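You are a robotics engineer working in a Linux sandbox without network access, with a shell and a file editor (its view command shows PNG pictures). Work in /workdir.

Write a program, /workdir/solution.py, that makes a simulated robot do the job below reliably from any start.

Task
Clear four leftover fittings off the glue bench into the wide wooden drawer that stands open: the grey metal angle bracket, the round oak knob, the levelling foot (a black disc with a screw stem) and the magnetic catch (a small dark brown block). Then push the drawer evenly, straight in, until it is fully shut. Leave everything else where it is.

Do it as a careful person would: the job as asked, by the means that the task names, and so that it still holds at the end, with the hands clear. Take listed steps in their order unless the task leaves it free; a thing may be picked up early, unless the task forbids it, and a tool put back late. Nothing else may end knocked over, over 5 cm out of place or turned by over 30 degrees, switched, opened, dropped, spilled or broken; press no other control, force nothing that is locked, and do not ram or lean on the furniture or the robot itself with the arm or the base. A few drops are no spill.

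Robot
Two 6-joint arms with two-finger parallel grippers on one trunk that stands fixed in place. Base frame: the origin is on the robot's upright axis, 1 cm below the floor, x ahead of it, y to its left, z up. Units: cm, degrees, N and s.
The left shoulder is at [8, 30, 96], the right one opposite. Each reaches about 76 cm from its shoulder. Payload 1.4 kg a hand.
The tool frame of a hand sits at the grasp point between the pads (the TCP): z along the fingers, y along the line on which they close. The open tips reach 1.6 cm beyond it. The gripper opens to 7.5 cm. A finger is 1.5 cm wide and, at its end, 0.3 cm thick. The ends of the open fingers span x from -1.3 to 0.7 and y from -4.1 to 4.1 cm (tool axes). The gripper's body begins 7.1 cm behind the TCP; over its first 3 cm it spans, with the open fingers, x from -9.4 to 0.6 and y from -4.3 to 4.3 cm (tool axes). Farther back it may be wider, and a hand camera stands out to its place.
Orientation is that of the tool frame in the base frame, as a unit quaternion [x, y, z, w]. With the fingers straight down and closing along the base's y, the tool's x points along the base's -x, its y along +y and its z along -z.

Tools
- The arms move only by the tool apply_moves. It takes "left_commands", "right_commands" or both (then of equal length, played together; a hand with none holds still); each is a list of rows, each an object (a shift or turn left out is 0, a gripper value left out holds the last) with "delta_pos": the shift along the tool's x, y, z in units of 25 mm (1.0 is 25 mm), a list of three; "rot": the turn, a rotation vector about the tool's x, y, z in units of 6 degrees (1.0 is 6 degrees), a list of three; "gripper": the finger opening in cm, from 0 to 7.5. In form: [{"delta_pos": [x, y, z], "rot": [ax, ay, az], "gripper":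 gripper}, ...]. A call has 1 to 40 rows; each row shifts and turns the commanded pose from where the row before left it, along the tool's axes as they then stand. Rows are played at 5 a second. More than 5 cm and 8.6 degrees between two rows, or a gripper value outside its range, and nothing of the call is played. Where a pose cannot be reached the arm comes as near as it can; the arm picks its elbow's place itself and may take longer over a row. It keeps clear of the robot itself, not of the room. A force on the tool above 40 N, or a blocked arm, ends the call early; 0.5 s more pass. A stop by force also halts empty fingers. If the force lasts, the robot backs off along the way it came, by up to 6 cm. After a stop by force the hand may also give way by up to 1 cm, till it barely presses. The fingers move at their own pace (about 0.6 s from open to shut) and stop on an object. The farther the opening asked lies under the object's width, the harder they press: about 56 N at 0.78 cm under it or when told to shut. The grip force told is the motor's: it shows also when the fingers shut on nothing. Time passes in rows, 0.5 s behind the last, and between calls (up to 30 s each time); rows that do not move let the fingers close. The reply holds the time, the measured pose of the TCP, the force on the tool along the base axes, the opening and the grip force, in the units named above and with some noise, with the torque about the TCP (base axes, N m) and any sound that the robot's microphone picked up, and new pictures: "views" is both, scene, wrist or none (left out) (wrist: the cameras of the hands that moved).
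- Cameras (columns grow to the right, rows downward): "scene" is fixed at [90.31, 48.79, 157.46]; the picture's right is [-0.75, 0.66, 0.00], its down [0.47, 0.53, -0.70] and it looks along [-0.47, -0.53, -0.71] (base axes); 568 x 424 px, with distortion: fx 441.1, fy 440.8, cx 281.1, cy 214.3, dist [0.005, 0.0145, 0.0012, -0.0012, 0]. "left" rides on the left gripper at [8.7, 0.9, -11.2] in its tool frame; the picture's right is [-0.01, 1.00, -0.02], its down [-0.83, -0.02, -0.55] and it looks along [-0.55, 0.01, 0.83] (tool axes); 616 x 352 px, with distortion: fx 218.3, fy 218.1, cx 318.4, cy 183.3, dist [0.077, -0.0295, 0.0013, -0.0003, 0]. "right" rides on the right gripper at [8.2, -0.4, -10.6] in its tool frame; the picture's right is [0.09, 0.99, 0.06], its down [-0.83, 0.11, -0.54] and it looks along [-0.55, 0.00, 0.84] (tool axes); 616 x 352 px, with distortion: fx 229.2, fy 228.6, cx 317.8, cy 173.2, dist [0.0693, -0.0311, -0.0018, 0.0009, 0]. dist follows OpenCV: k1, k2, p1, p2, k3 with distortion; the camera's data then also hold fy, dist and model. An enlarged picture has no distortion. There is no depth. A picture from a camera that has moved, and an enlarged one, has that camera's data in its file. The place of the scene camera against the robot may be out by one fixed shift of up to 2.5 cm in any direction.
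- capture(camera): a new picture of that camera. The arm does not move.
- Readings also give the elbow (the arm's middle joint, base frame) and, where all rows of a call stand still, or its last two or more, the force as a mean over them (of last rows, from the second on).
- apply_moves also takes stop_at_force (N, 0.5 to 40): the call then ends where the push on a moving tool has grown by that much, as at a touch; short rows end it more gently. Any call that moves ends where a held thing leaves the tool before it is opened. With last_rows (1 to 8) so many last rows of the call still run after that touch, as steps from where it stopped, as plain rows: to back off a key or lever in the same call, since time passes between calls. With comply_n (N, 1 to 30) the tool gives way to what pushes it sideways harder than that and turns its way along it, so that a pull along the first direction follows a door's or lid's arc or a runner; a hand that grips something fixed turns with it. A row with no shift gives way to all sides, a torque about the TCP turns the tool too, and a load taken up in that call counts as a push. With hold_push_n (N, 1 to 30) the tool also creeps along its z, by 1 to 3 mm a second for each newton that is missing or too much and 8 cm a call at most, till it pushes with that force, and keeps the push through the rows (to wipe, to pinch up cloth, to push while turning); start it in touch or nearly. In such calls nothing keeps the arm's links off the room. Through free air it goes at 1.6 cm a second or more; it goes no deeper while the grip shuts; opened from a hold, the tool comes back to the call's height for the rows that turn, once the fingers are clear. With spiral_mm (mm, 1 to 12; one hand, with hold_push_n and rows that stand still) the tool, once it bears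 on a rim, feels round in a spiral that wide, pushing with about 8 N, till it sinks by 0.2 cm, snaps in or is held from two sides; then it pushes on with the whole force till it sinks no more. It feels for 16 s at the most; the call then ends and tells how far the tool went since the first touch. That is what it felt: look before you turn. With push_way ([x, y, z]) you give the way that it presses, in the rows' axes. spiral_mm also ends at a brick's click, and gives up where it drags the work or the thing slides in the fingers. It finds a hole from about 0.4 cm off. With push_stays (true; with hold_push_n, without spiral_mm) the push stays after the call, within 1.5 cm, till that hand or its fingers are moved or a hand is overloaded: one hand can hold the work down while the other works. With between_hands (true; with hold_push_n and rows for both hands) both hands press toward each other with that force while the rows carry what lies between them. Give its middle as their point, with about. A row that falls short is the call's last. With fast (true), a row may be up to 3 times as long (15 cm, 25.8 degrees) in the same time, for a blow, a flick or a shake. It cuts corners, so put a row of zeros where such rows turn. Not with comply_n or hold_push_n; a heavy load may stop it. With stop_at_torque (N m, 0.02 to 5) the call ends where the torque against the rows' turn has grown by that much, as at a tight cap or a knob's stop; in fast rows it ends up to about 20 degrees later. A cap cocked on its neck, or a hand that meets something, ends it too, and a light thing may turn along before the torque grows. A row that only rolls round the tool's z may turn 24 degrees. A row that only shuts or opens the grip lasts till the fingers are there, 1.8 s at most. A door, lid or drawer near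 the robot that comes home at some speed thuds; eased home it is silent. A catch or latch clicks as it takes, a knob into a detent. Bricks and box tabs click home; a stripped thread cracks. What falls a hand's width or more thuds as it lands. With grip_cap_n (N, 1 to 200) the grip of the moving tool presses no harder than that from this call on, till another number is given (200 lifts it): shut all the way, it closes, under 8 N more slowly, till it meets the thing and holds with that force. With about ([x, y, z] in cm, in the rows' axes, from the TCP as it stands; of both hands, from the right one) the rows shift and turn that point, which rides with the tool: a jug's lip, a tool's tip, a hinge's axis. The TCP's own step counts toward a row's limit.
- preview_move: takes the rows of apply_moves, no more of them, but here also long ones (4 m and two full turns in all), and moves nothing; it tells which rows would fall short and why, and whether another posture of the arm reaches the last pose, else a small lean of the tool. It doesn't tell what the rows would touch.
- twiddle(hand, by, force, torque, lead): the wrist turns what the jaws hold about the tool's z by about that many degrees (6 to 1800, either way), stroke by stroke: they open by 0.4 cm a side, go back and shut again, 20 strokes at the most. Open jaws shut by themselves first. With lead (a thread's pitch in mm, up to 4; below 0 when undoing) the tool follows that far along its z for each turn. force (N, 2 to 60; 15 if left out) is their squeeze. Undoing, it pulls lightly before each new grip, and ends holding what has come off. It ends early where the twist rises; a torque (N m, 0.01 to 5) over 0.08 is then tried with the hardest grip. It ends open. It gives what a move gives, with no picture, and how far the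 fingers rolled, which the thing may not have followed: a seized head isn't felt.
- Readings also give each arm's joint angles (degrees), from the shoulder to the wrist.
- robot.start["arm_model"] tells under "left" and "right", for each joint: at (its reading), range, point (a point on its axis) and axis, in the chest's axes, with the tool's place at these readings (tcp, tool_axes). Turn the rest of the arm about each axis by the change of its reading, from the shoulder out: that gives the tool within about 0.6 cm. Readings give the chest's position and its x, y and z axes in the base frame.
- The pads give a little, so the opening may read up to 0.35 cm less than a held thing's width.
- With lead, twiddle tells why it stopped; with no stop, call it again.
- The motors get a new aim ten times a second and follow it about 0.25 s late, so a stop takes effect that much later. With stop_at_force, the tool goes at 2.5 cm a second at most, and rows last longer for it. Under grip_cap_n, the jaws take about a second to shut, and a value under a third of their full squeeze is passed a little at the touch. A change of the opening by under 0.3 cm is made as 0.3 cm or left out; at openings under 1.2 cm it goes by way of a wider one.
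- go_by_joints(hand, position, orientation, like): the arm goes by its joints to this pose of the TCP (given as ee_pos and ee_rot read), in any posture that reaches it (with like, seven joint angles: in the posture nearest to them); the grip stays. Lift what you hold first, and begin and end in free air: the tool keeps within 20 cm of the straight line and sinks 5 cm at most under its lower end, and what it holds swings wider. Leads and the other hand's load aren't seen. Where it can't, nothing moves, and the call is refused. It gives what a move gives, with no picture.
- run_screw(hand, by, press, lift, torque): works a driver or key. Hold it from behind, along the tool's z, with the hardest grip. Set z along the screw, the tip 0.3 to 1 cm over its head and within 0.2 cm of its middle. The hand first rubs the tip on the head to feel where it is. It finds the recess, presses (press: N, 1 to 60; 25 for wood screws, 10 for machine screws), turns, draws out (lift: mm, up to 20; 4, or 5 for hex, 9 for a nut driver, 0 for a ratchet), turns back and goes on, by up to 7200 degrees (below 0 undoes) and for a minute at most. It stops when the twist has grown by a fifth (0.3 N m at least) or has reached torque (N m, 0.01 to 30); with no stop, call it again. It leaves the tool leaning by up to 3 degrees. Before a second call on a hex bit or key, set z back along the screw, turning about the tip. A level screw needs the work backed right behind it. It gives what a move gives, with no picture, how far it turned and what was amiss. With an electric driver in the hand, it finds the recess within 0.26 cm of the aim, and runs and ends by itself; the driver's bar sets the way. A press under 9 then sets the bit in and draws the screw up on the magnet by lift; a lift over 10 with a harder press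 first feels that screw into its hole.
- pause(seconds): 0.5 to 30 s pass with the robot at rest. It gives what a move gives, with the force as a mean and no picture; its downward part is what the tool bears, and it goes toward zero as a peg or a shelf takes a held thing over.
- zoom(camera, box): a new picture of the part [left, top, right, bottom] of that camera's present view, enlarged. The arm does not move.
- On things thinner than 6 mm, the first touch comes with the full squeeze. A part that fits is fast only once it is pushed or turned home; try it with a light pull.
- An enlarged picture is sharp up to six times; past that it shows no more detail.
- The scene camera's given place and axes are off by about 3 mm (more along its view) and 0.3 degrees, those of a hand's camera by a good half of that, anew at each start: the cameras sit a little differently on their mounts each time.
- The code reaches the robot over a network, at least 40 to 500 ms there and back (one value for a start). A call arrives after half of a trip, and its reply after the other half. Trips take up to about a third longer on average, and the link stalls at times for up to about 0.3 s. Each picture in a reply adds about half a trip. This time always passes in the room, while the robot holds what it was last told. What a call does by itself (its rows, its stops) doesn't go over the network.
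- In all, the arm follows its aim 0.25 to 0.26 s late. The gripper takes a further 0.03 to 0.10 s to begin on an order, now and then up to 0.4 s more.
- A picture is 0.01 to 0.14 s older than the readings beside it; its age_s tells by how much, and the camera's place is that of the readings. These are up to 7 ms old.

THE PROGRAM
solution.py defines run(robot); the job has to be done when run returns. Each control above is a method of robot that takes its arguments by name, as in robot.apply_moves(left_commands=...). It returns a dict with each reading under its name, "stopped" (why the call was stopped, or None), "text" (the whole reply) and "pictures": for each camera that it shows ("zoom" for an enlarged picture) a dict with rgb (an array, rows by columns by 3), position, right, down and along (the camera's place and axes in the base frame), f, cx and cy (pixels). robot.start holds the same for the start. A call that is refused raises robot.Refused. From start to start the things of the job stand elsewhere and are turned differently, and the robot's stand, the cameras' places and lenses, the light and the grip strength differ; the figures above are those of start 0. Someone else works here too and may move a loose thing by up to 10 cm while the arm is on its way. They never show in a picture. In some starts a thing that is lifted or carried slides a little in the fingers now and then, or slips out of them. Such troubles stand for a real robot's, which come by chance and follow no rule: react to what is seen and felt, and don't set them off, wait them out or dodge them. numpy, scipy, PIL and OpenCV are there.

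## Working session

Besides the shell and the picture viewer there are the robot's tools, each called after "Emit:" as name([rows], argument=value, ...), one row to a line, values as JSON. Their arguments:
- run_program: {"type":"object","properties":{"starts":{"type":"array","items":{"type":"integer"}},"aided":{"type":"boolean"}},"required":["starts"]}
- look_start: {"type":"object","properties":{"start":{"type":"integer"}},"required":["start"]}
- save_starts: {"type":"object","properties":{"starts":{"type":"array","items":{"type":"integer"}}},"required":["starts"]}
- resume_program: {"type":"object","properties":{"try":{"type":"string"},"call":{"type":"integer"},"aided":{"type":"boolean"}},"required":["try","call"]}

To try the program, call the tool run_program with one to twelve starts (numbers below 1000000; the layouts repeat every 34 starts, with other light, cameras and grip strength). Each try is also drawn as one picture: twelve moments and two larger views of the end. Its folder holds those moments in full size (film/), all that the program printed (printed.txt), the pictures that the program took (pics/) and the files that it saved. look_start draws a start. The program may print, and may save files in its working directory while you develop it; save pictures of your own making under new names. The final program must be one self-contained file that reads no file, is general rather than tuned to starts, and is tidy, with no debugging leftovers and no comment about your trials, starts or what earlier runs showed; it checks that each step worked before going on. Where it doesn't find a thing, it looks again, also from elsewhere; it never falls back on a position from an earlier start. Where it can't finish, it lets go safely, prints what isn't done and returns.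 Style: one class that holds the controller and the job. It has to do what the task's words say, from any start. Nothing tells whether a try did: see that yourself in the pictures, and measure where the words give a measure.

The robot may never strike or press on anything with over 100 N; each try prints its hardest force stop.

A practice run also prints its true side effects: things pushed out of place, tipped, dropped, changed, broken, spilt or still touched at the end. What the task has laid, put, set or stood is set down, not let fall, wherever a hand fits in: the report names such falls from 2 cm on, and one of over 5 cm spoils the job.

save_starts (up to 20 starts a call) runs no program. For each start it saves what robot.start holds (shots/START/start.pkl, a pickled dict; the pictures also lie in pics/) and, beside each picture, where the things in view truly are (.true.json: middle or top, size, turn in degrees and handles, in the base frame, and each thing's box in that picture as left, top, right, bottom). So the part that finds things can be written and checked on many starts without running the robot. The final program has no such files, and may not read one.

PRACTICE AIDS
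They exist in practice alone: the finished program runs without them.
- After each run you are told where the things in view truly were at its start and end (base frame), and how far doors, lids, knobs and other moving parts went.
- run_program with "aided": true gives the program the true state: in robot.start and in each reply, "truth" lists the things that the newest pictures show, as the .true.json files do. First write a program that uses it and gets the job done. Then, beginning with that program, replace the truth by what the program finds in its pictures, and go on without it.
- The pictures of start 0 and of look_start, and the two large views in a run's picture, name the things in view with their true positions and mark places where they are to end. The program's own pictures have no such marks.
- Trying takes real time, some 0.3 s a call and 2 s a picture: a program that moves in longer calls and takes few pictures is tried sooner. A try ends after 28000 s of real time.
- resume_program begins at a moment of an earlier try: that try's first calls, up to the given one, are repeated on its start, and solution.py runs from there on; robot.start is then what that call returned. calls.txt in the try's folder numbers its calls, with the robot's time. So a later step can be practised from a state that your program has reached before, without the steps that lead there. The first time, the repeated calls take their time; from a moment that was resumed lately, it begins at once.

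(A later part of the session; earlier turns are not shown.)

```bash
cd /workdir/dev; cat p5.py
```

```text
# ---------------------------------------------------------------- the job

BENCH_HEIGHT = 87.0  # where the search for the top begins
FOLDED, MIDDLE = np.array([0, -30, 110, 70, 0, 0.0]), np.array([0, 40, 70, 45, 0, 0.0])
JOINT_DOUBT = np.array([[1, 1.5, 3, 4, 2, 4], [0.015] * 6])  # usual offset and gain of the joints' readings
BENCH_AREA = [(-44, -50, 0), (0, 50, 0)]
TRAY_SPOTS = grid(span(4, 34, 2.5), span(-19, 19, 2.5), [FLOOR])
PUSH_SPOT = np.array([PANEL_FRONT, 0, FLOOR + 6.6])  # on the shut drawer's middle line, over the handle


class DrawerJob:
    """The controller of both arms and the job that it does with them."""

    def __init__(self, robot):
        self.robot, self.state, self.stop = robot, robot.start, None
        self.scene = make_view(robot.start["pictures"]["scene"], fixed=True)
        self.scene_shift = np.zeros(3)
        self.joint_errors = {hand: np.zeros((2, 6)) for hand in SIDES}
        self.command = {hand: self.reading(hand) for hand in SIDES}
        self.mounts, self.parking = {}, {}
        for hand in SIDES:
            view, arm = make_view(robot.start["pictures"][hand]), links(hand, self.reading(hand))
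            self.mounts[hand] = Record(eye=(view.eye - arm.tcp) @ arm.axes, axes=arm.axes.T @ view.axes)
        self.bench, self.bench_views = None, []
        self.things = {}
        self.looks = []
        self.scales = {}
        self.tray_seen = np.zeros(len(TRAY_SPOTS), bool)
        self.tried = {name: [] for name in FITTINGS}

    # ---- moving

    def reading(self, hand):
        angles = np.array(self.state[hand + "_joint angles"])[[0, 1, 3, 4, 5, 6]] - [0, 0, 0, 0, 90, 0]
        return angles * np.where([1, 0, 0, 0, 1, 1], -SIDES[hand], 1)

    def true(self, hand, readings):
        offset, gain = self.joint_errors[hand]
        return readings + offset + gain * (readings - MIDDLE)

    def as_read(self, hand, postures):
        offset, gain = self.joint_errors[hand]
        return MIDDLE + (postures - offset - MIDDLE) / (1 + gain)

    def posture(self, hand):
        return self.true(hand, self.reading(hand))

    def arm(self, hand):
        """Where the arm truly is."""
        return links(hand, self.posture(hand))

    def aim(self, hand):
        """The true posture that the arm was last sent to."""
        return self.true(hand, self.command[hand])

    def gap(self, hand):
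        return self.state[hand + "_finger_gap"]

    def holds(self, hand):
        """Whether something keeps the shut fingers apart."""
        return self.gap(hand) > 0.08

    def feasible(self, hand, postures, spare=0.0):
        sent = self.as_read(hand, postures)
        return ((sent >= LOWEST + spare) & (sent <= HIGHEST - spare)).all(-1) & (postures[..., 2] > STRETCHED + 0.01)

    def play(self, hand, postures, pace=3.0, gripper=None, **options):
        """Runs through the postures at `pace` cm a row; tells whether it got through."""
        path = np.vstack([self.command[hand], np.clip(self.as_read(hand, postures), LOWEST, HIGHEST)])
        arm = links(hand, path)
        twist = norm(to_rotvec(arm.axes[:-1].swapaxes(1, 2) @ arm.axes[1:]))
        run = np.r_[0, np.cumsum(np.maximum(norm(np.diff(arm.tcp, axis=0)), twist / 2.2) + 1e-6)]
        marks = span(0, run[-1], pace)
        path = np.array([np.interp(np.r_[marks, marks[-1]], run, joint) for joint in path.T]).T
        arm = links(hand, path)
        rows = [{"delta_pos": ((arm.tcp[k + 1] - arm.tcp[k]) @ arm.axes[k] / 2.5).tolist(),
                 "rot": (to_rotvec(arm.axes[k].T @ arm.axes[k + 1]) / 6).tolist()} for k in range(len(path) - 1)]
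        if gripper is not None:
            rows[0]["gripper"] = float(np.clip(gripper, 0, 7.5))
        for first in range(0, len(rows), 40):
            self.state = self.robot.apply_moves(**{hand + "_commands": rows[first:first + 40]}, **options)
            self.stop = self.state["stopped"]
            if self.stop or "out of reach" in self.state["text"]:
                dbg("STOPPED", self.state["stopped"], [l for l in self.state["text"].splitlines() if "reach" in l or "sound" in l])  # DBG
                dbg_move(self, hand)  # DBG
                self.command[hand] = np.clip(self.reading(hand), LOWEST, HIGHEST)
                self.renew_aim(hand)
                return False
        self.command[hand] = path[-1]
        dbg_move(self, hand)  # DBG
        return True

    def shift(self, hand, by, twist=np.zeros(3), **options):
        """Moves the tool's aim in a straight line."""
        aim = links(hand, self.aim(hand))
        return self.play(hand, straight(hand, self.aim(hand), aim.tcp + by, from_rotvec(twist) @ aim.axes), **options)

    def grip(self, hand, opening):
        self.state = self.robot.apply_moves(**{hand + "_commands": [{"gripper": float(min(opening, 7.5))}, {}, {}]})
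        dbg_move(self, hand)  # DBG

    def settle(self, hand, goal, axes, within=0.25):
        """Leads the soft arm until it truly rests at the pose; gives the miss that is left."""
        tcp = links(hand, solve(hand, goal, axes)).tcp
        for _ in range(4):
            now, aim = self.arm(hand), links(hand, self.aim(hand))
            miss, twist = tcp - now.tcp, to_rotvec(axes @ now.axes.T)
            if norm(miss) < within and norm(twist) < 2.5:
                break
            lead = np.clip(aim.tcp + miss - tcp, -2.2, 2.2)
            lean = from_rotvec(np.clip(to_rotvec(aim.axes @ axes.T) + 0.7 * twist, -4, 4))
            if not self.play(hand, straight(hand, self.aim(hand), tcp + lead, lean @ axes), pace=0.6):
                break
        dbg("  settled", goal - self.arm(hand).tcp, to_rotvec(axes @ self.arm(hand).axes.T))  # DBG
        return goal - self.arm(hand).tcp

    def renew_aim(self, hand):
        """In free air, makes the robot's commanded pose and the one kept here the same again."""
        arm = links(hand, self.command[hand])
        try:
            self.state = self.robot.go_by_joints(hand=hand, position=arm.tcp.tolist(),
                                                 orientation=Rotation.from_matrix(arm.axes).as_quat().tolist(),
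                                                 like=list(self.state[hand + "_joint angles"]))
        except self.robot.Refused as refusal:
            dbg("refused", refusal)  # DBG
            self.command[hand] = np.clip(self.reading(hand), LOWEST, HIGHEST)
        dbg_move(self, hand)  # DBG

    def gear(self, hand, gap, load=None):
        """The balls that ride on the tool; `load` is a thing given in the tool's frame."""
        mount = self.mounts[hand]
        gear = hand_balls(gap, mount.eye - 1.4 * mount.axes[:, 2])
        if load:
            gear["load"] = balls(np.vstack(solid(load))[::3 if KINDS[load.name].round else 1], 0.0)
        return gear

    def loose_obstacles(self, without=None):
        return [item for name, thing in self.things.items() if name != without for item in obstacles_of(thing)]

    def obstacles(self, opening=None, floor=True):
        """All that the arms must keep clear of, with or without the drawer's floor."""
        boxes = furniture(self.bench.opening if opening is None else opening)
        boxes[0, :, 1] = -200, 200
        boxes = np.r_[boxes if floor else np.delete(boxes, 2, 0), [[(-75, -200, -80), (PANEL_FRONT, 200, -8)]]]
        return TRUNK + [obstacle(*box, self.bench.origin, self.bench.axes) for box in boxes] + self.loose_obstacles()

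    def room(self, hand, postures, gear, obstacles):
        """The least free distance around the arm in each posture."""
        groups = arm_balls(hand, postures, gear)
        del groups["upper arm"]
        return clearance(np.concatenate(list(groups.values()), 1), obstacles).min(1)

    def route(self, hand, start, goal, gear):
        """The lowest of a few ways between two postures that keeps clear of everything, or None."""
        def raised(posture, height):
            arm = links(hand, posture)
            way = straight(hand, posture, arm.tcp + UP * max(0, self.bench.origin[2] + height - arm.tcp[2]), arm.axes)
            return self.true(hand, np.clip(self.as_read(hand, way), LOWEST, HIGHEST))

        def lack(way, obstacles, ample):
            free, tcp = self.room(hand, way, gear, obstacles), links(hand, way).tcp
            wanted = np.minimum(free[0] + 0.15 * norm(tcp - tcp[0]), free[-1] + 0.15 * norm(tcp - tcp[-1])) - 0.3
            return np.maximum(0, np.minimum(wanted, ample) - free).max()

        ways, others = [], self.obstacles()[len(TRUNK):]
        for height in (-99, -4, 4, 7, 10, 14, 19, 25):
            rise, drop = raised(start, height), raised(goal, height)[::-1]
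            way = np.vstack([rise, span(rise[-1], drop[0], 1.5), drop])
            if lack(way, TRUNK, 0) < 0.8 and lack(way, others, 1.2) < 0.7:
                ways.append((lack(way, others, 3.0), way))
                if ways[-1][0] == 0:
                    break
        dbg("route", bool(ways), [round(w[0], 1) for w in ways], height, goal)  # DBG
        return min(ways, key=lambda way: way[0])[1] if ways else None

    def travel(self, hand, goal, gripper=None, load=None):
        """Goes to a posture by a clear way; tells whether it got there."""
        way = self.route(hand, self.aim(hand), goal, self.gear(hand, max(self.gap(hand), gripper or 0), load))
        return way is not None and self.play(hand, way, 2.0 if load else 3.0, gripper)

    def park(self, hand):
        if np.abs(self.command[hand] - self.parking[hand]).max() > 5:
            self.travel(hand, self.true(hand, self.parking[hand]))

    def clear_the_view(self):
        """Lifts both hands and folds the arms where they hide least from the scene camera."""
        work = grid(span(30, 85, 5), span(-40, 40, 5), (BENCH_HEIGHT + FLOOR, BENCH_HEIGHT))
        row, column, seen = cells(self.scene, project(self.scene, work))
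        for hand, side in SIDES.items():
            def hiding(posture):
                cover = self.cover(self.scene, hand, posture)
                return (cover[row, column] & seen).sum() + 0.03 * abs(posture[0] - 60 * side)

            self.parking[hand] = min((FOLDED + [side * yaw, 0, 0, 0, 0, 0] for yaw in range(0, 121, 20)), key=hiding)
            self.shift(hand, 12 * UP)
            folded = FOLDED + [self.command[hand][0], 0, 0, 0, 0, 0]
            self.play(hand, np.r_[span(self.command[hand], folded, 2), span(folded, self.parking[hand], 2)])
            self.renew_aim(hand)

    # ---- looking

    def cover(self, view, hand, posture, margin=3.0):
        """The pixels that an arm may hide."""
        bulges = np.r_[np.eye(3), -np.eye(3)]
        groups = arm_balls(hand, posture, self.gear(hand, self.gap(hand)))
        return silhouette(view, [(group[0, :, None, :3] + (group[0, :, None, 3:] + margin) * bulges).reshape(-1, 3)
                                 for name, group in groups.items() if view.fixed or name not in ("stalk", "camera")])

    def scene_view(self, points=None):
        """A new picture of the scene camera, enlarged on the points if there are any."""
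        if points is None:
            picture = self.robot.capture(camera="scene")["pictures"]["scene"]
        else:
            pixels = project(self.scene, points)
            low = np.clip(pixels.min(0) - 8, 0, self.scene.size - 60)
            high = np.clip(pixels.max(0) + 8, low + 60, self.scene.size)
            picture = self.robot.zoom(camera="scene", box=[int(v) for v in (*low, *high)])["pictures"]["zoom"]
        view = make_view(picture, fixed=True)
        view.eye = self.scene.eye
        for hand in SIDES:
            view.open &= ~self.cover(view, hand, self.posture(hand), 1.5)
        return view

    def camera_pose(self, hand, posture):
        arm, mount = links(hand, posture), self.mounts[hand]
        return arm.tcp + arm.axes @ mount.eye, arm.axes @ mount.axes

    def hand_view(self, hand):
        view = make_view(self.robot.capture(camera=hand)["pictures"][hand])
        posture = self.posture(hand)
        view.eye, view.axes = self.camera_pose(hand, posture)
        view.open &= ~self.cover(view, hand, posture, 0.25)
        return view

    def tray_area(self):
        return [(-10, 1 - HALF_TRAY, FLOOR), (self.bench.opening + TRAY_FRONT - 1, HALF_TRAY - 1, FLOOR)]

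    def drawer_view(self, opening):
        return self.scene_view(to_room(self.bench, block((0, -27, FLOOR), (opening, 27, RIM))))

    def note_opening(self, opening):
        """Moves the drawer on the map, with all that lies in it."""
        for name in filter(self.stowed, self.things):
            self.things[name].place = self.things[name].place + (opening - self.bench.opening) * self.bench.axes[:, 0]
        self.bench.opening = opening

    def look_at_drawer(self):
        """With the arms out of the way, corrects the drawer's opening where the picture speaks for another."""
        def score(opening):
            bench = Record(**{**vars(self.bench), "opening": opening})
            return furniture_score(self.bench_views, bench, 2.0, 1)(np.zeros((1, 5)))[0]

        for hand in SIDES:
            self.park(hand)
        self.bench_views = [self.scene_view(), self.drawer_view(FULLY_OPEN)]
        best = max(span(0, FULLY_OPEN, 0.25), key=score)
        dbg("DRAWER", self.bench.opening, score(self.bench.opening), best, score(best))  # DBG
        if score(best) > score(self.bench.opening) + 12:
            self.note_opening(best)
        dbg_view(self, self.bench_views[1], "drawer")  # DBG

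    def find_furniture(self):
        """Finds the bench, the drawer and the things that have to stay; tells whether it is sure of them."""
        view = self.scene_view()
        self.bench = find_bench(view, BENCH_HEIGHT)
        sure = self.bench.score > 60
        dbg("bench", self.bench)  # DBG
        close = self.drawer_view(self.bench.opening)
        self.bench_views = [view, close]
        self.bench = fit_bench(self.bench_views, self.bench, (2, 1, 0), (0.4, 0.4, 0.6, 0.2, 0.4))
        self.seen_top = self.bench.origin[2] - self.scene_shift[2]
        for name in BYSTANDERS:
            for thing in search(view, name, self.bench, [(-55, -65, 0), (0, 65, 0)])[:1]:
                if thing.score > KINDS[name].sure:
                    self.things[name] = thing
        self.find_wedges(close)
        dbg_view(self, view, "scene"); dbg_view(self, close, "drawer")  # DBG
        return sure

    def find_wedges(self, view):
        view = into_tray(view, self.bench)
        self.tray_seen |= shows(view, to_room(self.bench, TRAY_SPOTS[:, None] + ring(3, 0))).all(1)
        for thing in search(view, "wedge", self.bench, self.tray_area()):
            corners = to_bench(self.bench, solid(thing)[0])
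            inside = corners[:, 0].max() < self.bench.opening + TRAY_FRONT and np.abs(corners[:, 1]).max() < HALF_TRAY
            new = all(norm(thing.place - other.place) > 5 for other in self.things.values())
            if inside and new and thing.score > 0.75 * KINDS["wedge"].sure:
                dbg("wedge", to_bench(self.bench, thing.place), thing.score)  # DBG
                self.things["wedge %d" % sum(other.name == "wedge" for other in self.things.values())] = thing

    def stowed(self, name):
        return name in self.things and self.things[name].place[2] < self.bench.origin[2] + RIM

    def find_fittings(self, views, area, bar=1.0):
        """Looks for the missing fittings in an area; tells whether none is missing any more."""
        if area[0][2] < 0:
            views = [into_tray(view, self.bench) for view in views]
        for name in sorted(set(FITTINGS) - set(self.things), key=lambda name: -KINDS[name].sure):
            kind, found = KINDS[name], []
            for rests in ([np.eye(3)], kind.tipped):
                if not any(thing.score > 1.12 * kind.sure for thing in found):
                    found += [thing for view in views
                              for thing in search(view, name, self.bench, area, rests, self.scales.get(name))[:4]
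                              if all(norm(footing(thing) - footing(other)) > 0.7 * radius_of(other.name)
                                     for other in self.things.values())]
            found = [(thing.score - 0.04 * (thing.axes[2, 2] < 0.9), thing) for thing in found]
            score, thing = max(found, key=lambda item: item[0], default=(0, None))
            dbg("find", name, [(to_bench(self.bench, t.place).round(1), round(s, 2), round(t.axes[2, 2], 1)) for s, t in sorted(found, key=lambda i: -i[0])[:1]])  # DBG
            if score > bar * kind.sure:
                self.things[name] = thing
        for view in views: dbg_view(self, view, "find")  # DBG
        return set(FITTINGS) <= set(self.things)

    def survey(self, bar=1.0):
        """Searches the whole top with the scene camera."""
        tiles = [to_room(self.bench, block((x - 13, y - 17, 0), (x + 13, y + 17, 4)))
                 for x, y in product((-10, -32), (-42, -14, 14, 42))]
        views = [self.scene_view(tile) for tile in tiles if shows(self.scene, tile).any()]
        return self.find_fittings(views, BENCH_AREA, bar)

    def look_around(self, hand, spot, reach):
        """Searches near a spot of the top or the drawer's floor, with the hand's camera and then the scene's."""
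        middle = to_bench(self.bench, spot)
        low, high = BENCH_AREA if middle[2] > RIM else self.tray_area()
        area = [np.clip(middle + side * reach, low, high) for side in (-1, 1)]
        return (self.find_fittings([self.hand_view(hand)], area)
                or self.find_fittings([self.scene_view(to_room(self.bench, block(area[0] - 2, area[1] + 4)))], area))

    def look_everywhere(self):
        """Searches the top and the drawer with the arms out of the way, and then from the hands."""
        for hand in SIDES:
            self.park(hand)
        tray = self.tray_area()
        if self.survey() or self.find_fittings([self.scene_view(to_room(self.bench, block(*tray)))], tray):
            return True
        targets = [(np.mean(tray, 0) + [4, y, 0], tray) for y in (-10, 10)] + [([-14, y, 0], BENCH_AREA) for y in (0, -24, 24)]
        for hand in self.hands():
            if self.calibrate(hand):
                for point, area in targets:
                    for posture in self.viewpoints(hand, to_room(self.bench, point), 2):
                        if self.travel(hand, posture, 7.5) and self.find_fittings([self.hand_view(hand)], area, 0.9):
                            return True
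                self.park(hand)
        return False

    def hands(self):
        """The hands, the one nearer to the bench first."""
        return sorted(SIDES, key=lambda hand: to_bench(self.bench, pivot_of(hand))[0])

    def viewpoints(self, hand, point, count):
        """Postures, well apart, from which the hand's camera sees the point."""
        around, up, distance = grid(span(-60, 60, 15), (30, 40, 50, 65, 80), (22, 28, 34, 40, 46, 52, 60)).T
        outward = heading(point - pivot_of(hand))
        sights = turn(2, outward + around) @ turn(1, 90 + up)
        axes = sights @ turn(1, 21)
        eyes = point - sights[..., 2] * distance[:, None]
        postures = solve(hand, eyes - axes @ self.mounts[hand].eye, axes)
        good = self.feasible(hand, postures, 3)
        good &= self.room(hand, postures, self.gear(hand, 7.5), self.obstacles()) >= 5
        good &= links(hand, postures).tcp[:, 2] > self.bench.origin[2] + 10
        good &= ~hidden(np.tile(to_bench(self.bench, point + UP), (len(eyes), 1)), to_bench(self.bench, eyes),
                        furniture(self.bench.opening))
        cost, chosen = np.where(good, distance / 12 + np.abs(up - 50) / 30 + np.abs(around) / 90, np.inf), []
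        while len(chosen) < count and np.isfinite(cost.min()):
            chosen.append(cost.argmin())
            apart = norm(eyes - eyes[chosen[-1]])
            cost = np.where(apart < 5, np.inf, cost + np.maximum(0, 22 - apart) / 5)
        return postures[chosen]

    # ---- calibrating

    def calibrate(self, hand):
        """Learns the arm's joint offsets and the scene camera's shift from the hand camera's view of known things."""
        if self.calibrated(hand):
            return True
        places = [thing.place for name, thing in self.things.items() if name in FITTINGS and not self.stowed(name)]
        middle = np.mean(places + [to_room(self.bench, [-8, 0, 0])], 0)
        tray = to_room(self.bench, [self.bench.opening / 2, 0, FLOOR])
        far = [place for place in places if 73 < norm((place - pivot_of(hand))[:2]) < 84]
        for posture in np.vstack([self.viewpoints(hand, tray, 1), self.viewpoints(hand, middle, 3),
                                  *[self.viewpoints(hand, place, 1) for place in far]]):
            if self.travel(hand, posture, gripper=7.5):
                self.find_wedges(self.learn_from_view(hand))
        self.bench = fit_bench(self.bench_views, self.bench, (1, 0), (0.4, 0.4, 0, 0, 0.4))
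        return self.calibrated(hand)

    def calibrated(self, hand):
        return sum(len(look.sightings) >= 2 for look in self.looks if look.hand == hand) >= 2

    def learn_from_view(self, hand):
        view = self.hand_view(hand)
        look = Record(hand=hand, reading=self.reading(hand), sightings=[])
        look.axes, look.weight = attitude(view, self.bench.axes, 2.5 if self.calibrated(hand) else 10)
        self.looks.append(look)
        self.adjust()
        view.eye, view.axes = self.camera_pose(hand, self.posture(hand))
        marks = [thing for thing in self.things.values() if shows(view, thing.place)
                 and thing.by_scene and thing.score > 0.8 * KINDS[thing.name].sure and thing.name != "core panel"
                 and not hidden(to_bench(self.bench, solid(thing)[0] + 0.2 * UP), to_bench(self.bench, view.eye),
                                furniture(self.bench.opening)).any()]
        reach = 1.5 if self.calibrated(hand) else 4.5
        shifts = grid(*[span(-reach, reach, 0.6)] * 3, [0], [0])
        votes = sum(outline_score(view, thing, 3, 0.6)(shifts) for thing in marks) - 0.004 * norm(shifts) ** 2
        for thing in marks:
            seen = sight(view, thing, 0.8, shifts[votes.argmax(), :3])
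            if seen:
                look.sightings.append(Record(ray=thing.place - self.scene.eye, level=thing.place[2] - self.bench.origin[2],
                                             local=(thing.place + seen.shift - view.eye) @ view.axes,
                                             weight=seen.weight @ view.axes))
        dbg("learn", hand, shifts[votes.argmax(), :3], len(look.sightings), "of", len(marks))  # DBG
        self.adjust()
        view.eye, view.axes = self.camera_pose(hand, self.posture(hand))
        dbg_view(self, view, "learn")  # DBG
        return view

    def adjust(self):
        """Fits the scene camera's shift, the top's height and the joints' errors to all that the hands saw."""
        given = self.scene.eye - self.scene_shift

        def errors(x):
            eye, self.joint_errors = given + x[:3], dict(zip(SIDES, x[4:].reshape(2, 2, 6) * JOINT_DOUBT))
            out = [x[:3] / 1.3, [(x[3] - x[2] - self.seen_top) / 1.2], x[4:]]
            # Whatever the joints' errors, the fingertips lie near where they are read.
            out += [(links(hand, self.true(hand, MIDDLE)).tcp - links(hand, MIDDLE).tcp) / 0.5 for hand in SIDES]
            for look in self.looks:
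                place, axes = self.camera_pose(look.hand, self.true(look.hand, look.reading))
                out.append(look.weight @ to_rotvec(axes @ look.axes.T))
                for seen in look.sightings:
                    point = eye + seen.ray * (x[3] + seen.level - eye[2]) / seen.ray[2]
                    out.append(seen.weight @ ((point - place) @ axes - seen.local))
            return np.concatenate(out)

        joints = np.ravel(list(self.joint_errors.values()) / JOINT_DOUBT)
        x = least_squares(errors, np.r_[self.scene_shift, self.bench.origin[2], joints], loss="soft_l1", f_scale=1.5).x
        dbg("adjust", x[:4], (x[4:].reshape(2, 2, 6) * JOINT_DOUBT)[:, 0].round(1).ravel(), "rms %.2f" % errors(x)[34:].std())  # DBG
        old_eye, eye, rise = self.scene.eye, given + x[:3], x[3] - self.bench.origin[2]

        def moved(point):
            growth = (point[2] + rise - eye[2]) / (point[2] - old_eye[2])
            return eye + (point - old_eye) * growth, growth

        for thing in self.things.values():
            thing.place, growth = moved(thing.place)
            thing.scale *= growth
        self.bench.origin = moved(self.bench.origin)[0]
        for view in [self.scene, *self.bench_views]:
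            view.eye = eye
        self.scene_shift, self.joint_errors = x[:3], dict(zip(SIDES, x[4:].reshape(2, 2, 6) * JOINT_DOUBT))
```

```bash
cd /workdir/dev; cat p6.py p7.py p8.py
```

```text
    # ---- planning

    def cheapest(self, batches, crowding):
        """The best of the candidate poses, or None; `crowding` gives the added cost of some of a batch."""
        best = None
        for batch in sorted(batches, key=lambda batch: batch.cost.min(initial=np.inf)):
            postures = solve(batch.hand, batch.tcp, batch.axes)
            arm = links(batch.hand, postures)
            stretch = np.maximum(0, norm(arm.cuff - arm.shoulder) + 1 - UPPER_ARM - FOREARM)
            cost = (batch.cost + 2 * stretch ** 2 + 0.6 * (not self.calibrated(batch.hand))
                    + 0.5 * ~self.feasible(batch.hand, postures, 7))
            cost[~self.feasible(batch.hand, postures, 2)] = np.inf
            order = np.argsort(cost)
            for first in range(0, len(order), 150):
                some = order[first:first + 150]
                some = some[cost[some] < (best.cost if best else np.inf)]
                if not len(some):
                    break
                total = cost[some] + crowding(batch, some)
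                if total.min() < (best.cost if best else np.inf):
                    k = some[total.argmin()]
                    best = Record(**{**vars(batch), "tcp": batch.tcp[k], "axes": batch.axes[k], "way": batch.way[k],
                                     "cost": total.min()})
        return best

    def crowding(self, batch, some, stations, rules, load=None):
        """The cost of tight spots on the way in; a rule names groups of balls, obstacles, least and ample room."""
        gear, cost = self.gear(batch.hand, batch.opening, load), np.zeros(len(some))
        for back in stations:
            alive = np.isfinite(cost)
            k = some[alive]
            postures = solve(batch.hand, batch.tcp[k] + back * batch.way[k], batch.axes[k])
            groups = arm_balls(batch.hand, postures, gear)
            here = np.where(self.feasible(batch.hand, postures, 2), 0, np.inf)
            for names, items, least, ample in rules:
                free = clearance(np.concatenate([groups[name] for name in names], 1), items, ample).min(1)
                here = here + np.where(free < least, np.inf, 2.5 * (1 - free / ample) ** 2)
            cost[alive] = np.maximum(cost[alive], here)
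        return cost

    def repeats(self, name, hand, axes):
        """The cost of coming at a fitting in a way that has failed on it."""
        return sum(1.2 * ((axes * old).sum((1, 2)) > 2.9) for used, old in self.tried[name] if used == hand)

    def lowest(self, axes, spheres):
        """For each attitude, the lowest point of these balls as seen from the TCP."""
        ball = spheres[(axes[:, 2] @ spheres[:, :3].T - spheres[:, 3]).argmin(1)]
        return (axes @ ball[:, :3, None])[..., 0] - ball[:, 3:] * UP

    def plan_pinch(self, name):
        thing, kind, batches = self.things[name], KINDS[name], []
        leans = grid(span(-15, 85, 5), span(-40, 40, 10), span(-110, 110, 10))
        comfort = (((leans - [15, 0, 0]) / [45, 40, 160]) ** 2).sum(1)
        for hand, (point, axis, width, slant, price) in product(SIDES, kind.holds):
            point, axis, width = thing.place + thing.scale * thing.axes @ point, thing.axes[:, axis], thing.scale * width
            axes = leaning(hand, point, leans)
            along = np.minimum(np.abs(axes[..., 1] @ axis), 1)
            askew = np.degrees(np.arcsin(along) if kind.round else np.arccos(along))
            slope = np.degrees(np.arcsin(np.abs(axes[:, 2, 1])))
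            cost = price + comfort + 2 * (askew / slant) ** 2 + (slope / 22) ** 2 + self.repeats(name, hand, axes)
            axes, cost = axes[askew <= slant], cost[askew <= slant]
            way = unit(UP - axes[:, 2, 1:2] * axes[..., 1] - 0.6 * axes[..., 2])
            for (depth, worry), spare in product(((0, 0), (0.8, 0.5)), (1.8, 3.2, 4.6)):
                opening, tcp = min(7.5, width + spare), point - depth * axes[..., 2]
                fingers = np.vstack([self.gear(hand, opening)[finger] for finger in FINGERS])
                lift = np.maximum(0, self.bench.origin[2] + 0.12 - (tcp + self.lowest(axes, fingers))[:, 2])
                batches.append(Record(hand=hand, tcp=tcp + lift[:, None] * UP, axes=axes, way=way, opening=opening,
                                      point=point, axis=axis, width=width, slack=1.2,
                                      cost=np.where(lift < 0.6, cost + worry + lift + 0.05 * spare, np.inf)))
        rules = [(FINGERS, self.loose_obstacles(name), 0.25, 1.8), (BODY, self.obstacles(), 0, 2.0),
                 (FINGERS, obstacles_of(thing), 0.35, 1.2)]
        return self.cheapest(batches, lambda batch, some: self.crowding(batch, some, (0, 1.5, 3, 5, 8), rules))

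    def plan_drag(self, name):
        """A pose for pressing the shut fingertips on a far fitting, and the pull that brings it nearer."""
        thing, batches = self.things[name], []
        leans = grid(span(40, 86, 2), span(-30, 30, 5), span(-110, 110, 10))
        for hand, (point, slack, price) in product(SIDES, KINDS[name].presses if thing.axes[2, 2] > 0.9 else []):
            pull = self.plan_pull(hand, name)
            if pull is not None:
                outward = turn(2, heading(thing.place - pivot_of(hand)))
                point = thing.place + thing.scale * (outward if KINDS[name].round else thing.axes) @ point
                axes = leaning(hand, point, leans)
                low = self.lowest(axes, np.vstack([self.gear(hand, 0)[finger] for finger in FINGERS]))
                tcp = links(hand, solve(hand, point - low, axes)).tcp - 0.02 * outward[:, 0]
                short = norm(point - low - tcp)
                cost = (price + 3 * (short / slack) ** 2 + ((leans[:, 0] - 55) / 40) ** 2 + axes[:, 2, 0] ** 2
                        + self.repeats(name, hand, axes))
                good = ((low * axes[..., 2]).sum(1) > 1.2) & (short < slack + 1.2)
                batches.append(Record(hand=hand, tcp=tcp[good], axes=axes[good], cost=cost[good], opening=0.0,
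                                      way=np.tile(unit(UP - 0.3 * outward[:, 0]), (good.sum(), 1)),
                                      point=point, slack=slack, pull=pull))
        rules = [(FINGERS, self.loose_obstacles(name), 0.25, 1.8), (BODY, self.obstacles(), 0.5, 2.0)]
        plan = self.cheapest(batches, lambda batch, some: self.crowding(batch, some, (0, 3, 8), rules))
        if plan:
            fingers = np.vstack([self.gear(plan.hand, 0)[finger] for finger in FINGERS])
            plan.tcp = plan.point - self.lowest(plan.axes[None], fingers)[0]
        return plan

    def plan_pull(self, hand, name):
        """The way toward the arm along which a fitting stays on the top and clear of the other things."""
        start = footing(self.things[name])
        home = (pivot_of(hand) - start) * [1, 1, 0]
        angle, length = grid(span(-60, 60, 10), span(3, 9, 1)).T
        pulls = turn(2, heading(home) + angle)[..., 0] * length[:, None]
        track = start + pulls[:, None] * np.array([0.4, 0.7, 1])[:, None] + UP
        free = clearance(balls(track, radius_of(name)), self.loose_obstacles(name), 2.5)
        brink = to_bench(self.bench, start + pulls)[:, 0]
        good = (free.min(1) > 0.2) & (brink < max(-5, to_bench(self.bench, start)[0] - 1))
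        cost = np.maximum(0, norm(home - pulls) - 66) + 0.2 * length + np.abs(angle) / 20 - free[:, -1]
        return pulls[np.where(good, cost, np.inf).argmin()] if good.any() else None

    def plan_set_down(self, hand, load, opening):
        """A pose that stands the load, given in the tool's frame, on a free part of the drawer's floor."""
        leans = grid(span(-10, 70, 10), span(-30, 30, 15), span(-105, 105, 15))
        gear = self.gear(hand, opening, load)
        tipping = np.degrees(np.arccos(np.clip(leaning(hand, self.bench.origin, leans)[:, 2] @ load.up, -1, 1)))
        leans, tipping = leans[tipping < 60], tipping[tipping < 60]
        walls = self.obstacles(floor=False)
        spots = to_room(self.bench, TRAY_SPOTS)
        free = clearance(balls(spots + UP, radius_of(load.name)), walls)
        usable = (free > 0.5) & (TRAY_SPOTS[:, 0] < self.bench.opening + TRAY_FRONT)
        axes = leaning(hand, spots[usable, None], leans).reshape(-1, 3, 3)
        under_load = self.lowest(axes, gear["load"])[:, 2]
        under = np.minimum(under_load, self.lowest(axes, np.vstack([gear[finger] for finger in FINGERS]))[:, 2])
        tcp = np.repeat(spots[usable], len(leans), 0) - axes @ gear["load"][:, :3].mean(0) * [1, 1, 0] - under[:, None] * UP
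        cost = ((2.0 * ~self.tray_seen + (1 - free / 5) ** 2)[usable, None] + (tipping / 18) ** 2
                + (((leans - [15, 0, 0]) / [90, 50, 160]) ** 2).sum(1)).ravel() + 2 * (under_load - under)
        batch = Record(hand=hand, tcp=tcp, axes=axes, way=np.tile(UP, (len(tcp), 1)), opening=opening, cost=cost)
        rules = [(FINGERS + ("load",), walls, 0.8, 3.5), (BODY, self.obstacles(), 0.8, 3.5)]
        return self.cheapest([batch], lambda batch, some: self.crowding(batch, some, (0, 14, 24, 7, 19), rules, load))

    def plan_push(self, hand):
        """Postures that lower the shut fingertips before the drawer and lead them home along its middle line."""
        down, aside, roll = grid(span(0, 120, 6), span(-50, 50, 10), span(-165, 180, 15)).T
        axes = self.bench.axes @ turn(2, 180) @ turn(1, 90 + down) @ turn(0, aside) @ turn(2, roll)
        gear, front = self.gear(hand, 0), max(self.bench.opening + 3.5, 10)
        stations = np.r_[grid(span(-0.5, front, 2.5), [0], [0]), grid([front], [0], (2.5, 5, 7.5))]
        paths, totals = np.zeros((1, 0, 6)), np.zeros(1)
        for station in stations:
            tip = to_room(self.bench, PUSH_SPOT + station)
            postures = solve(hand, tip - axes @ FINGERTIP, axes)
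            postures = postures[self.feasible(hand, postures, 3)]
            arm, groups = links(hand, postures), arm_balls(hand, postures, gear)
            pushing = (FINGER[:, 1] > -4) & (station[0] < self.bench.opening + 3)
            spheres = np.hstack([groups[name] for name in BODY] + [groups[name][:, ~pushing] for name in FINGERS])
            free = clearance(spheres, self.obstacles(opening=min(station[0], self.bench.opening)), 3.0).min(1)
            lever = sum(share * norm(np.cross(tip - joint, self.bench.axes[:, 0])) ** 2
                        for share, joint in ((1, arm.cuff), (1, arm.wrist), (0.3, arm.shoulder)))
            cost = lever / 200 + 3 * (1 - free / 3) ** 2 + ~self.feasible(hand, postures, 12)
            change = norm(postures[:, None, None] - paths[:, -1:]).sum(2)
            through = totals + np.where(change < 30, (change / 25) ** 2, np.inf)
            good = (free > 0.3) & np.isfinite(through.min(1))
            if not good.any():
                return None
            paths = np.concatenate([paths[through.argmin(1)], postures[:, None]], 1)[good]
            totals = (through.min(1) + cost)[good]
        for k in np.argsort(totals)[:100:5]:
            path = paths[k, ::-1]
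            if self.route(hand, self.aim(hand), path[0], self.gear(hand, self.gap(hand))) is not None:
                return Record(hand=hand, descent=path[:4], path=path[3:], cost=totals[k] / len(path))
        return None

    # ---- handling the fittings

    def take_turn(self, hand):
        """Puts the other arm away and makes this one ready."""
        for other in set(SIDES) - {hand}:
            self.park(other)
        return self.calibrate(hand)

    def forget(self, name):
        """Takes a fitting off the map, as its place is no longer known."""
        thing = self.things.pop(name)
        self.scales[name] = thing.scale
        return thing

    def close_in(self, name, plan):
        """Brings the hand to the planned pose under the eye of its camera; tells whether the fitting is there."""
        hand, thing = plan.hand, self.things[name]
        certainty, pull, lead = np.diag(np.array([0.7, 0.7, 0.4]) ** -2), np.zeros(3), np.zeros(3)
        stations = (8, 4, 0 if plan.opening else 1.5)
        for back in stations:
            tcp = plan.tcp + lead + back * plan.way
            if back == stations[0]:
                arrived = self.travel(hand, solve(hand, tcp, plan.axes), gripper=plan.opening)
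            else:
                arrived = self.shift(hand, tcp - self.arm(hand).tcp, pace=0.8)
            if not arrived:
                return False
            if back == stations[-1]:
                self.settle(hand, tcp, plan.axes)
            view = self.hand_view(hand)
            seen = sight(view, thing, 0.6 + back / 8, lead)
            dbg("sight", name, back, seen and (seen.shift, round(seen.yaw), round(seen.score, 2)))  # DBG
            dbg_view(self, view, "in%d" % back, [changed(thing, np.r_[seen.shift, seen.yaw, 0])] if seen else [])  # DBG
            if seen and abs(seen.yaw) < 14:
                certainty = certainty + seen.weight.T @ seen.weight
                pull = pull + seen.weight.T @ seen.weight @ seen.shift
                lead = np.linalg.solve(certainty, pull)
            elif back != stations[-1]:
                return False
        dbg("LEAD", name, lead)  # DBG
        self.things[name] = changed(thing, np.r_[lead, 0, 0])
        miss = self.settle(hand, plan.tcp + lead + back * UP, plan.axes, 0.3)
        return norm(miss[:2]) < plan.slack and abs(miss[2]) < 1.2

    def back_off(self, plan):
        self.shift(plan.hand, 8 * plan.way, pace=1.2)
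        self.renew_aim(plan.hand)

    def as_held(self, plan, thing):
        """The thing in the tool's frame, once the pads have turned it square to themselves."""
        arm, closing = self.arm(plan.hand), plan.axes[:, 1]
        along = (plan.axis @ closing) * closing
        square = Rotation.align_vectors([plan.axis - along if KINDS[thing.name].round else along], [plan.axis])[0]
        square = arm.axes.T @ square.as_matrix()
        return Record(name=thing.name, scale=thing.scale, axes=square @ thing.axes, up=square @ UP,
                      place=square @ (thing.place - arm.tcp))

    def pick(self, name, plan):
        """Pinches and lifts a fitting; gives it in the tool's frame, or None."""
        hand, load = plan.hand, None
        if self.close_in(name, plan):
            self.tried[name].append((hand, plan.axes))
            load = self.as_held(plan, self.things[name])
            self.grip(hand, 0)
            dbg("GAP", name, self.gap(hand), round(plan.width, 2))  # DBG
        thing = self.forget(name)
        if load and self.holds(hand) and self.shift(hand, 3.5 * unit(plan.way + UP), pace=0.8) and self.holds(hand):
            dbg_view(self, self.hand_view(hand), "lifted")  # DBG
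            return load
        self.grip(hand, plan.opening)
        self.back_off(plan)
        self.grip(hand, 7.5)
        self.look_around(hand, thing.place, 13)
        return None

    def carry(self, hand, load, plan):
        """Carries the load, only over the top and the drawer, to just above its place; tells whether it came along."""
        arm = self.arm(hand)
        here = to_bench(self.bench, arm.tcp)
        goals = [solve(hand, plan.tcp + 24 * UP, plan.axes)]
        if abs(here[1]) > HALF_TRAY - 4:
            gate = to_room(self.bench, [np.clip(here[0], -8, -3), np.sign(here[1]) * (HALF_TRAY - 7), here[2]])
            axes = turn(2, heading(gate - pivot_of(hand)) - heading(arm.tcp - pivot_of(hand))) @ arm.axes
            gates = solve(hand, gate + span(0, 10, 1)[:, None] * UP, axes)
            good = self.feasible(hand, gates) & (self.room(hand, gates, self.gear(hand, self.gap(hand), load), self.obstacles()) > 2.5)
            goals = [*gates[good][:1], *goals]
        return (all(self.travel(hand, goal, load=load) for goal in goals)
                and self.shift(hand, plan.tcp + 2 * UP - self.arm(hand).tcp, pace=2.0))

    def touch_down(self, hand, drop):
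        """Lowers the hand until it stays behind its aim, which should be after `drop`; gives by how much it does."""
        def behind():
            return self.arm(hand).tcp[2] - links(hand, self.aim(hand)).tcp[2]

        free = behind()
        for step in (drop + 0.5, 0.6, 0.6, 0.6, 0.6):
            if not self.shift(hand, -step * UP, pace=0.4) or behind() > max(free, 0.1) + 0.55:
                break
        dbg("touch", free, behind())  # DBG
        return behind() - free

    def stow(self, name, plan):
        """Takes a fitting from the top and stands it in the drawer, then looks whether it is there."""
        hand = plan.hand
        load = self.pick(name, plan)
        if not load:
            return
        opening = min(7.5, self.gap(hand) + 2)
        place = self.plan_set_down(hand, load, opening)
        dbg("place", place and (place.cost, to_bench(self.bench, place.tcp), solve(hand, place.tcp, place.axes)))  # DBG
        if place is None:
            self.touch_down(hand, 3)
            self.grip(hand, plan.opening)
            self.back_off(plan)
        elif self.carry(hand, load, place):
            pressed = self.touch_down(hand, self.arm(hand).tcp[2] - place.tcp[2])
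            dbg("SETDOWN", name, self.arm(hand).tcp - place.tcp)  # DBG
            self.shift(hand, max(0, pressed - 0.3) * UP, pace=0.4)
            arm = self.arm(hand)
            delivered = self.holds(hand) and norm(arm.tcp - place.tcp) < 3.5
            self.grip(hand, opening)
            self.shift(hand, 9 * UP, pace=1.2)
            self.grip(hand, 7.5)
            self.look_around(hand, place.tcp, 6)
            if delivered and name not in self.things:
                self.things[name] = Record(name=name, scale=load.scale, place=arm.tcp + arm.axes @ load.place,
                                           axes=arm.axes @ load.axes, by_scene=False)
        else:
            self.grip(hand, 5)
            self.look_around(hand, self.arm(hand).tcp, 14)

    def drag(self, name, plan):
        """Draws a far fitting nearer with the shut fingertips, then looks where it has got to."""
        hand, moved = plan.hand, np.zeros(3)
        if self.close_in(name, plan):
            self.tried[name].append((hand, plan.axes))
            self.touch_down(hand, 1.5)
            dbg_view(self, self.hand_view(hand), "pressed")  # DBG
            self.shift(hand, plan.pull, pace=0.4)
            dbg_view(self, self.hand_view(hand), "pulled")  # DBG
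            moved = plan.pull
        spot = self.forget(name).place + moved / 2
        self.back_off(plan)
        self.grip(hand, 7.5)
        self.look_around(hand, spot, 13)

    def clear_bench(self):
        """Stows the fittings one by one; gives the names of those that aren't in the drawer."""
        attempts, searches = dict.fromkeys(FITTINGS, 0), 0
        while True:
            if not set(FITTINGS) <= set(self.things) and searches < 2:
                searches += not self.look_everywhere()
            choices = []
            for name in FITTINGS:
                if name in self.things and not self.stowed(name) and attempts[name] < 7:
                    pinch = self.plan_pinch(name)
                    drag = self.plan_drag(name) if not pinch or pinch.cost > 6 else None
                    way = attempts[name] + norm(self.things[name].place - self.bench.origin) / 10
                    choices += [(way + pinch.cost, self.stow, name, pinch)] if pinch else []
                    choices += [(way + drag.cost + 6, self.drag, name, drag)] if drag else []
            if not choices:
                return [name for name in FITTINGS if not self.stowed(name)]
            _, action, name, plan = min(choices, key=lambda choice: choice[0])
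            dbg("\nPLAN", action.__name__, name, plan.hand, "%.1f" % plan.cost, solve(plan.hand, plan.tcp, plan.axes), plan.opening)  # DBG
            ready = self.calibrated(plan.hand)
            attempts[name] += ready or not self.take_turn(plan.hand)
            if ready:
                self.take_turn(plan.hand)
                action(name, plan)

    # ---- shutting the drawer

    def on_panel(self, arm):
        """The fingertips' place against the middle of the shut drawer's front."""
        return to_bench(self.bench, arm.tcp + arm.axes @ FINGERTIP) - PUSH_SPOT

    def push(self, plan):
        """Pushes along the middle line until the drawer stands firm; tells whether that is at its shut place."""
        hand, running, firm = plan.hand, 0.0, False
        marks = self.on_panel(links(hand, plan.path))[::-1, 0]
        tip = self.on_panel(self.arm(hand))
        deepest, force = tip[0], 0.0
        for _ in range(45):
            step = np.clip(min(tip[0] - 1.5, (36 - force) / 5), 0.9, 4)
            goal = np.r_[tip[0] - step, np.clip(tip[1:], -0.5, 0.5)]
            axes = links(hand, [np.interp(goal[0], marks, joint) for joint in plan.path[::-1].T]).axes
            posture = solve(hand, to_room(self.bench, goal + PUSH_SPOT) - axes @ FINGERTIP, axes)
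            # The soft joints keep the lead that they have built up against the drawer.
            posture += self.command[hand] - self.reading(hand)
            through = self.play(hand, span(self.aim(hand), posture, 1), pace=0.15 + 0.14 * step)
            before, tip = tip, self.on_panel(self.arm(hand))
            deepest, force = min(deepest, tip[0]), self.state[hand + "_ft_force"] @ self.bench.axes[:, 0]
            dbg("push", tip, "%.1f" % force, [l for l in self.state["text"].splitlines() if "sound" in l or "hear" in l])  # DBG
            if before[0] - tip[0] > 0.25:
                running = force
            else:
                firm = force > (np.clip(running + 10, 20, 33) if tip[0] < 1 else 33)
            if firm or not through or deepest < -2:
                break
        self.note_opening(np.clip(deepest, 0, self.bench.opening))
        return bool(firm or self.stop) and abs(deepest) < 1.5

    def shut_drawer(self):
        """Pushes the drawer home and looks whether it is there; tells whether it is shut."""
        failures = dict.fromkeys(SIDES, 0)
        self.look_at_drawer()
        for _ in range(5):
            plans = [plan for plan in map(self.plan_push, SIDES) if plan]
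            if not plans:
                return False
            plan = min(plans, key=lambda plan: plan.cost + 4 * failures[plan.hand])
            hand, start, home = plan.hand, links(plan.hand, plan.path[0]), False
            dbg("\nPUSH", hand, plan.cost, plan.path[0], plan.path[-1])  # DBG
            if not self.calibrated(hand):
                failures[hand] += 3 * (not self.take_turn(hand))
                continue
            self.take_turn(hand)
            if self.travel(hand, plan.descent[0], gripper=0):
                if self.play(hand, plan.descent, pace=0.6) and norm(self.settle(hand, start.tcp, start.axes, 0.5)) < 1:
                    home = self.push(plan)
                    behind = self.on_panel(links(hand, plan.path))[:, 0] > self.bench.opening
                    self.play(hand, plan.path[behind][::-1][:5], pace=1.2)
                    dbg("SHUT", home); dbg_view(self, self.hand_view(hand), "after")  # DBG
                else:
                    self.shift(hand, 8 * UP, pace=1.2)
            self.look_at_drawer()
            if home and self.bench.opening < 1.5:
                return True
            failures[hand] += 1
        return False

    # ---- the whole job

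    def work(self):
        """Does the job; gives what is left undone, if anything."""
        self.clear_the_view()
        if not self.find_furniture():
            return "the bench and its open drawer were not found; nothing was touched"
        self.survey(0.85)
        left = self.clear_bench()
        dbg_state(self, "cleared")  # DBG
        if left:
            return "not in the drawer: %s; so the drawer is left open" % ", ".join(left)
        return None if self.shut_drawer() else "the drawer is not fully shut"


def run(robot):
    job = DrawerJob(robot)
    undone = job.work()
    for hand in SIDES:
        job.park(hand)
    print("NOT DONE: " + undone if undone else "Done: the four fittings are in the drawer, and it is shut.")
```

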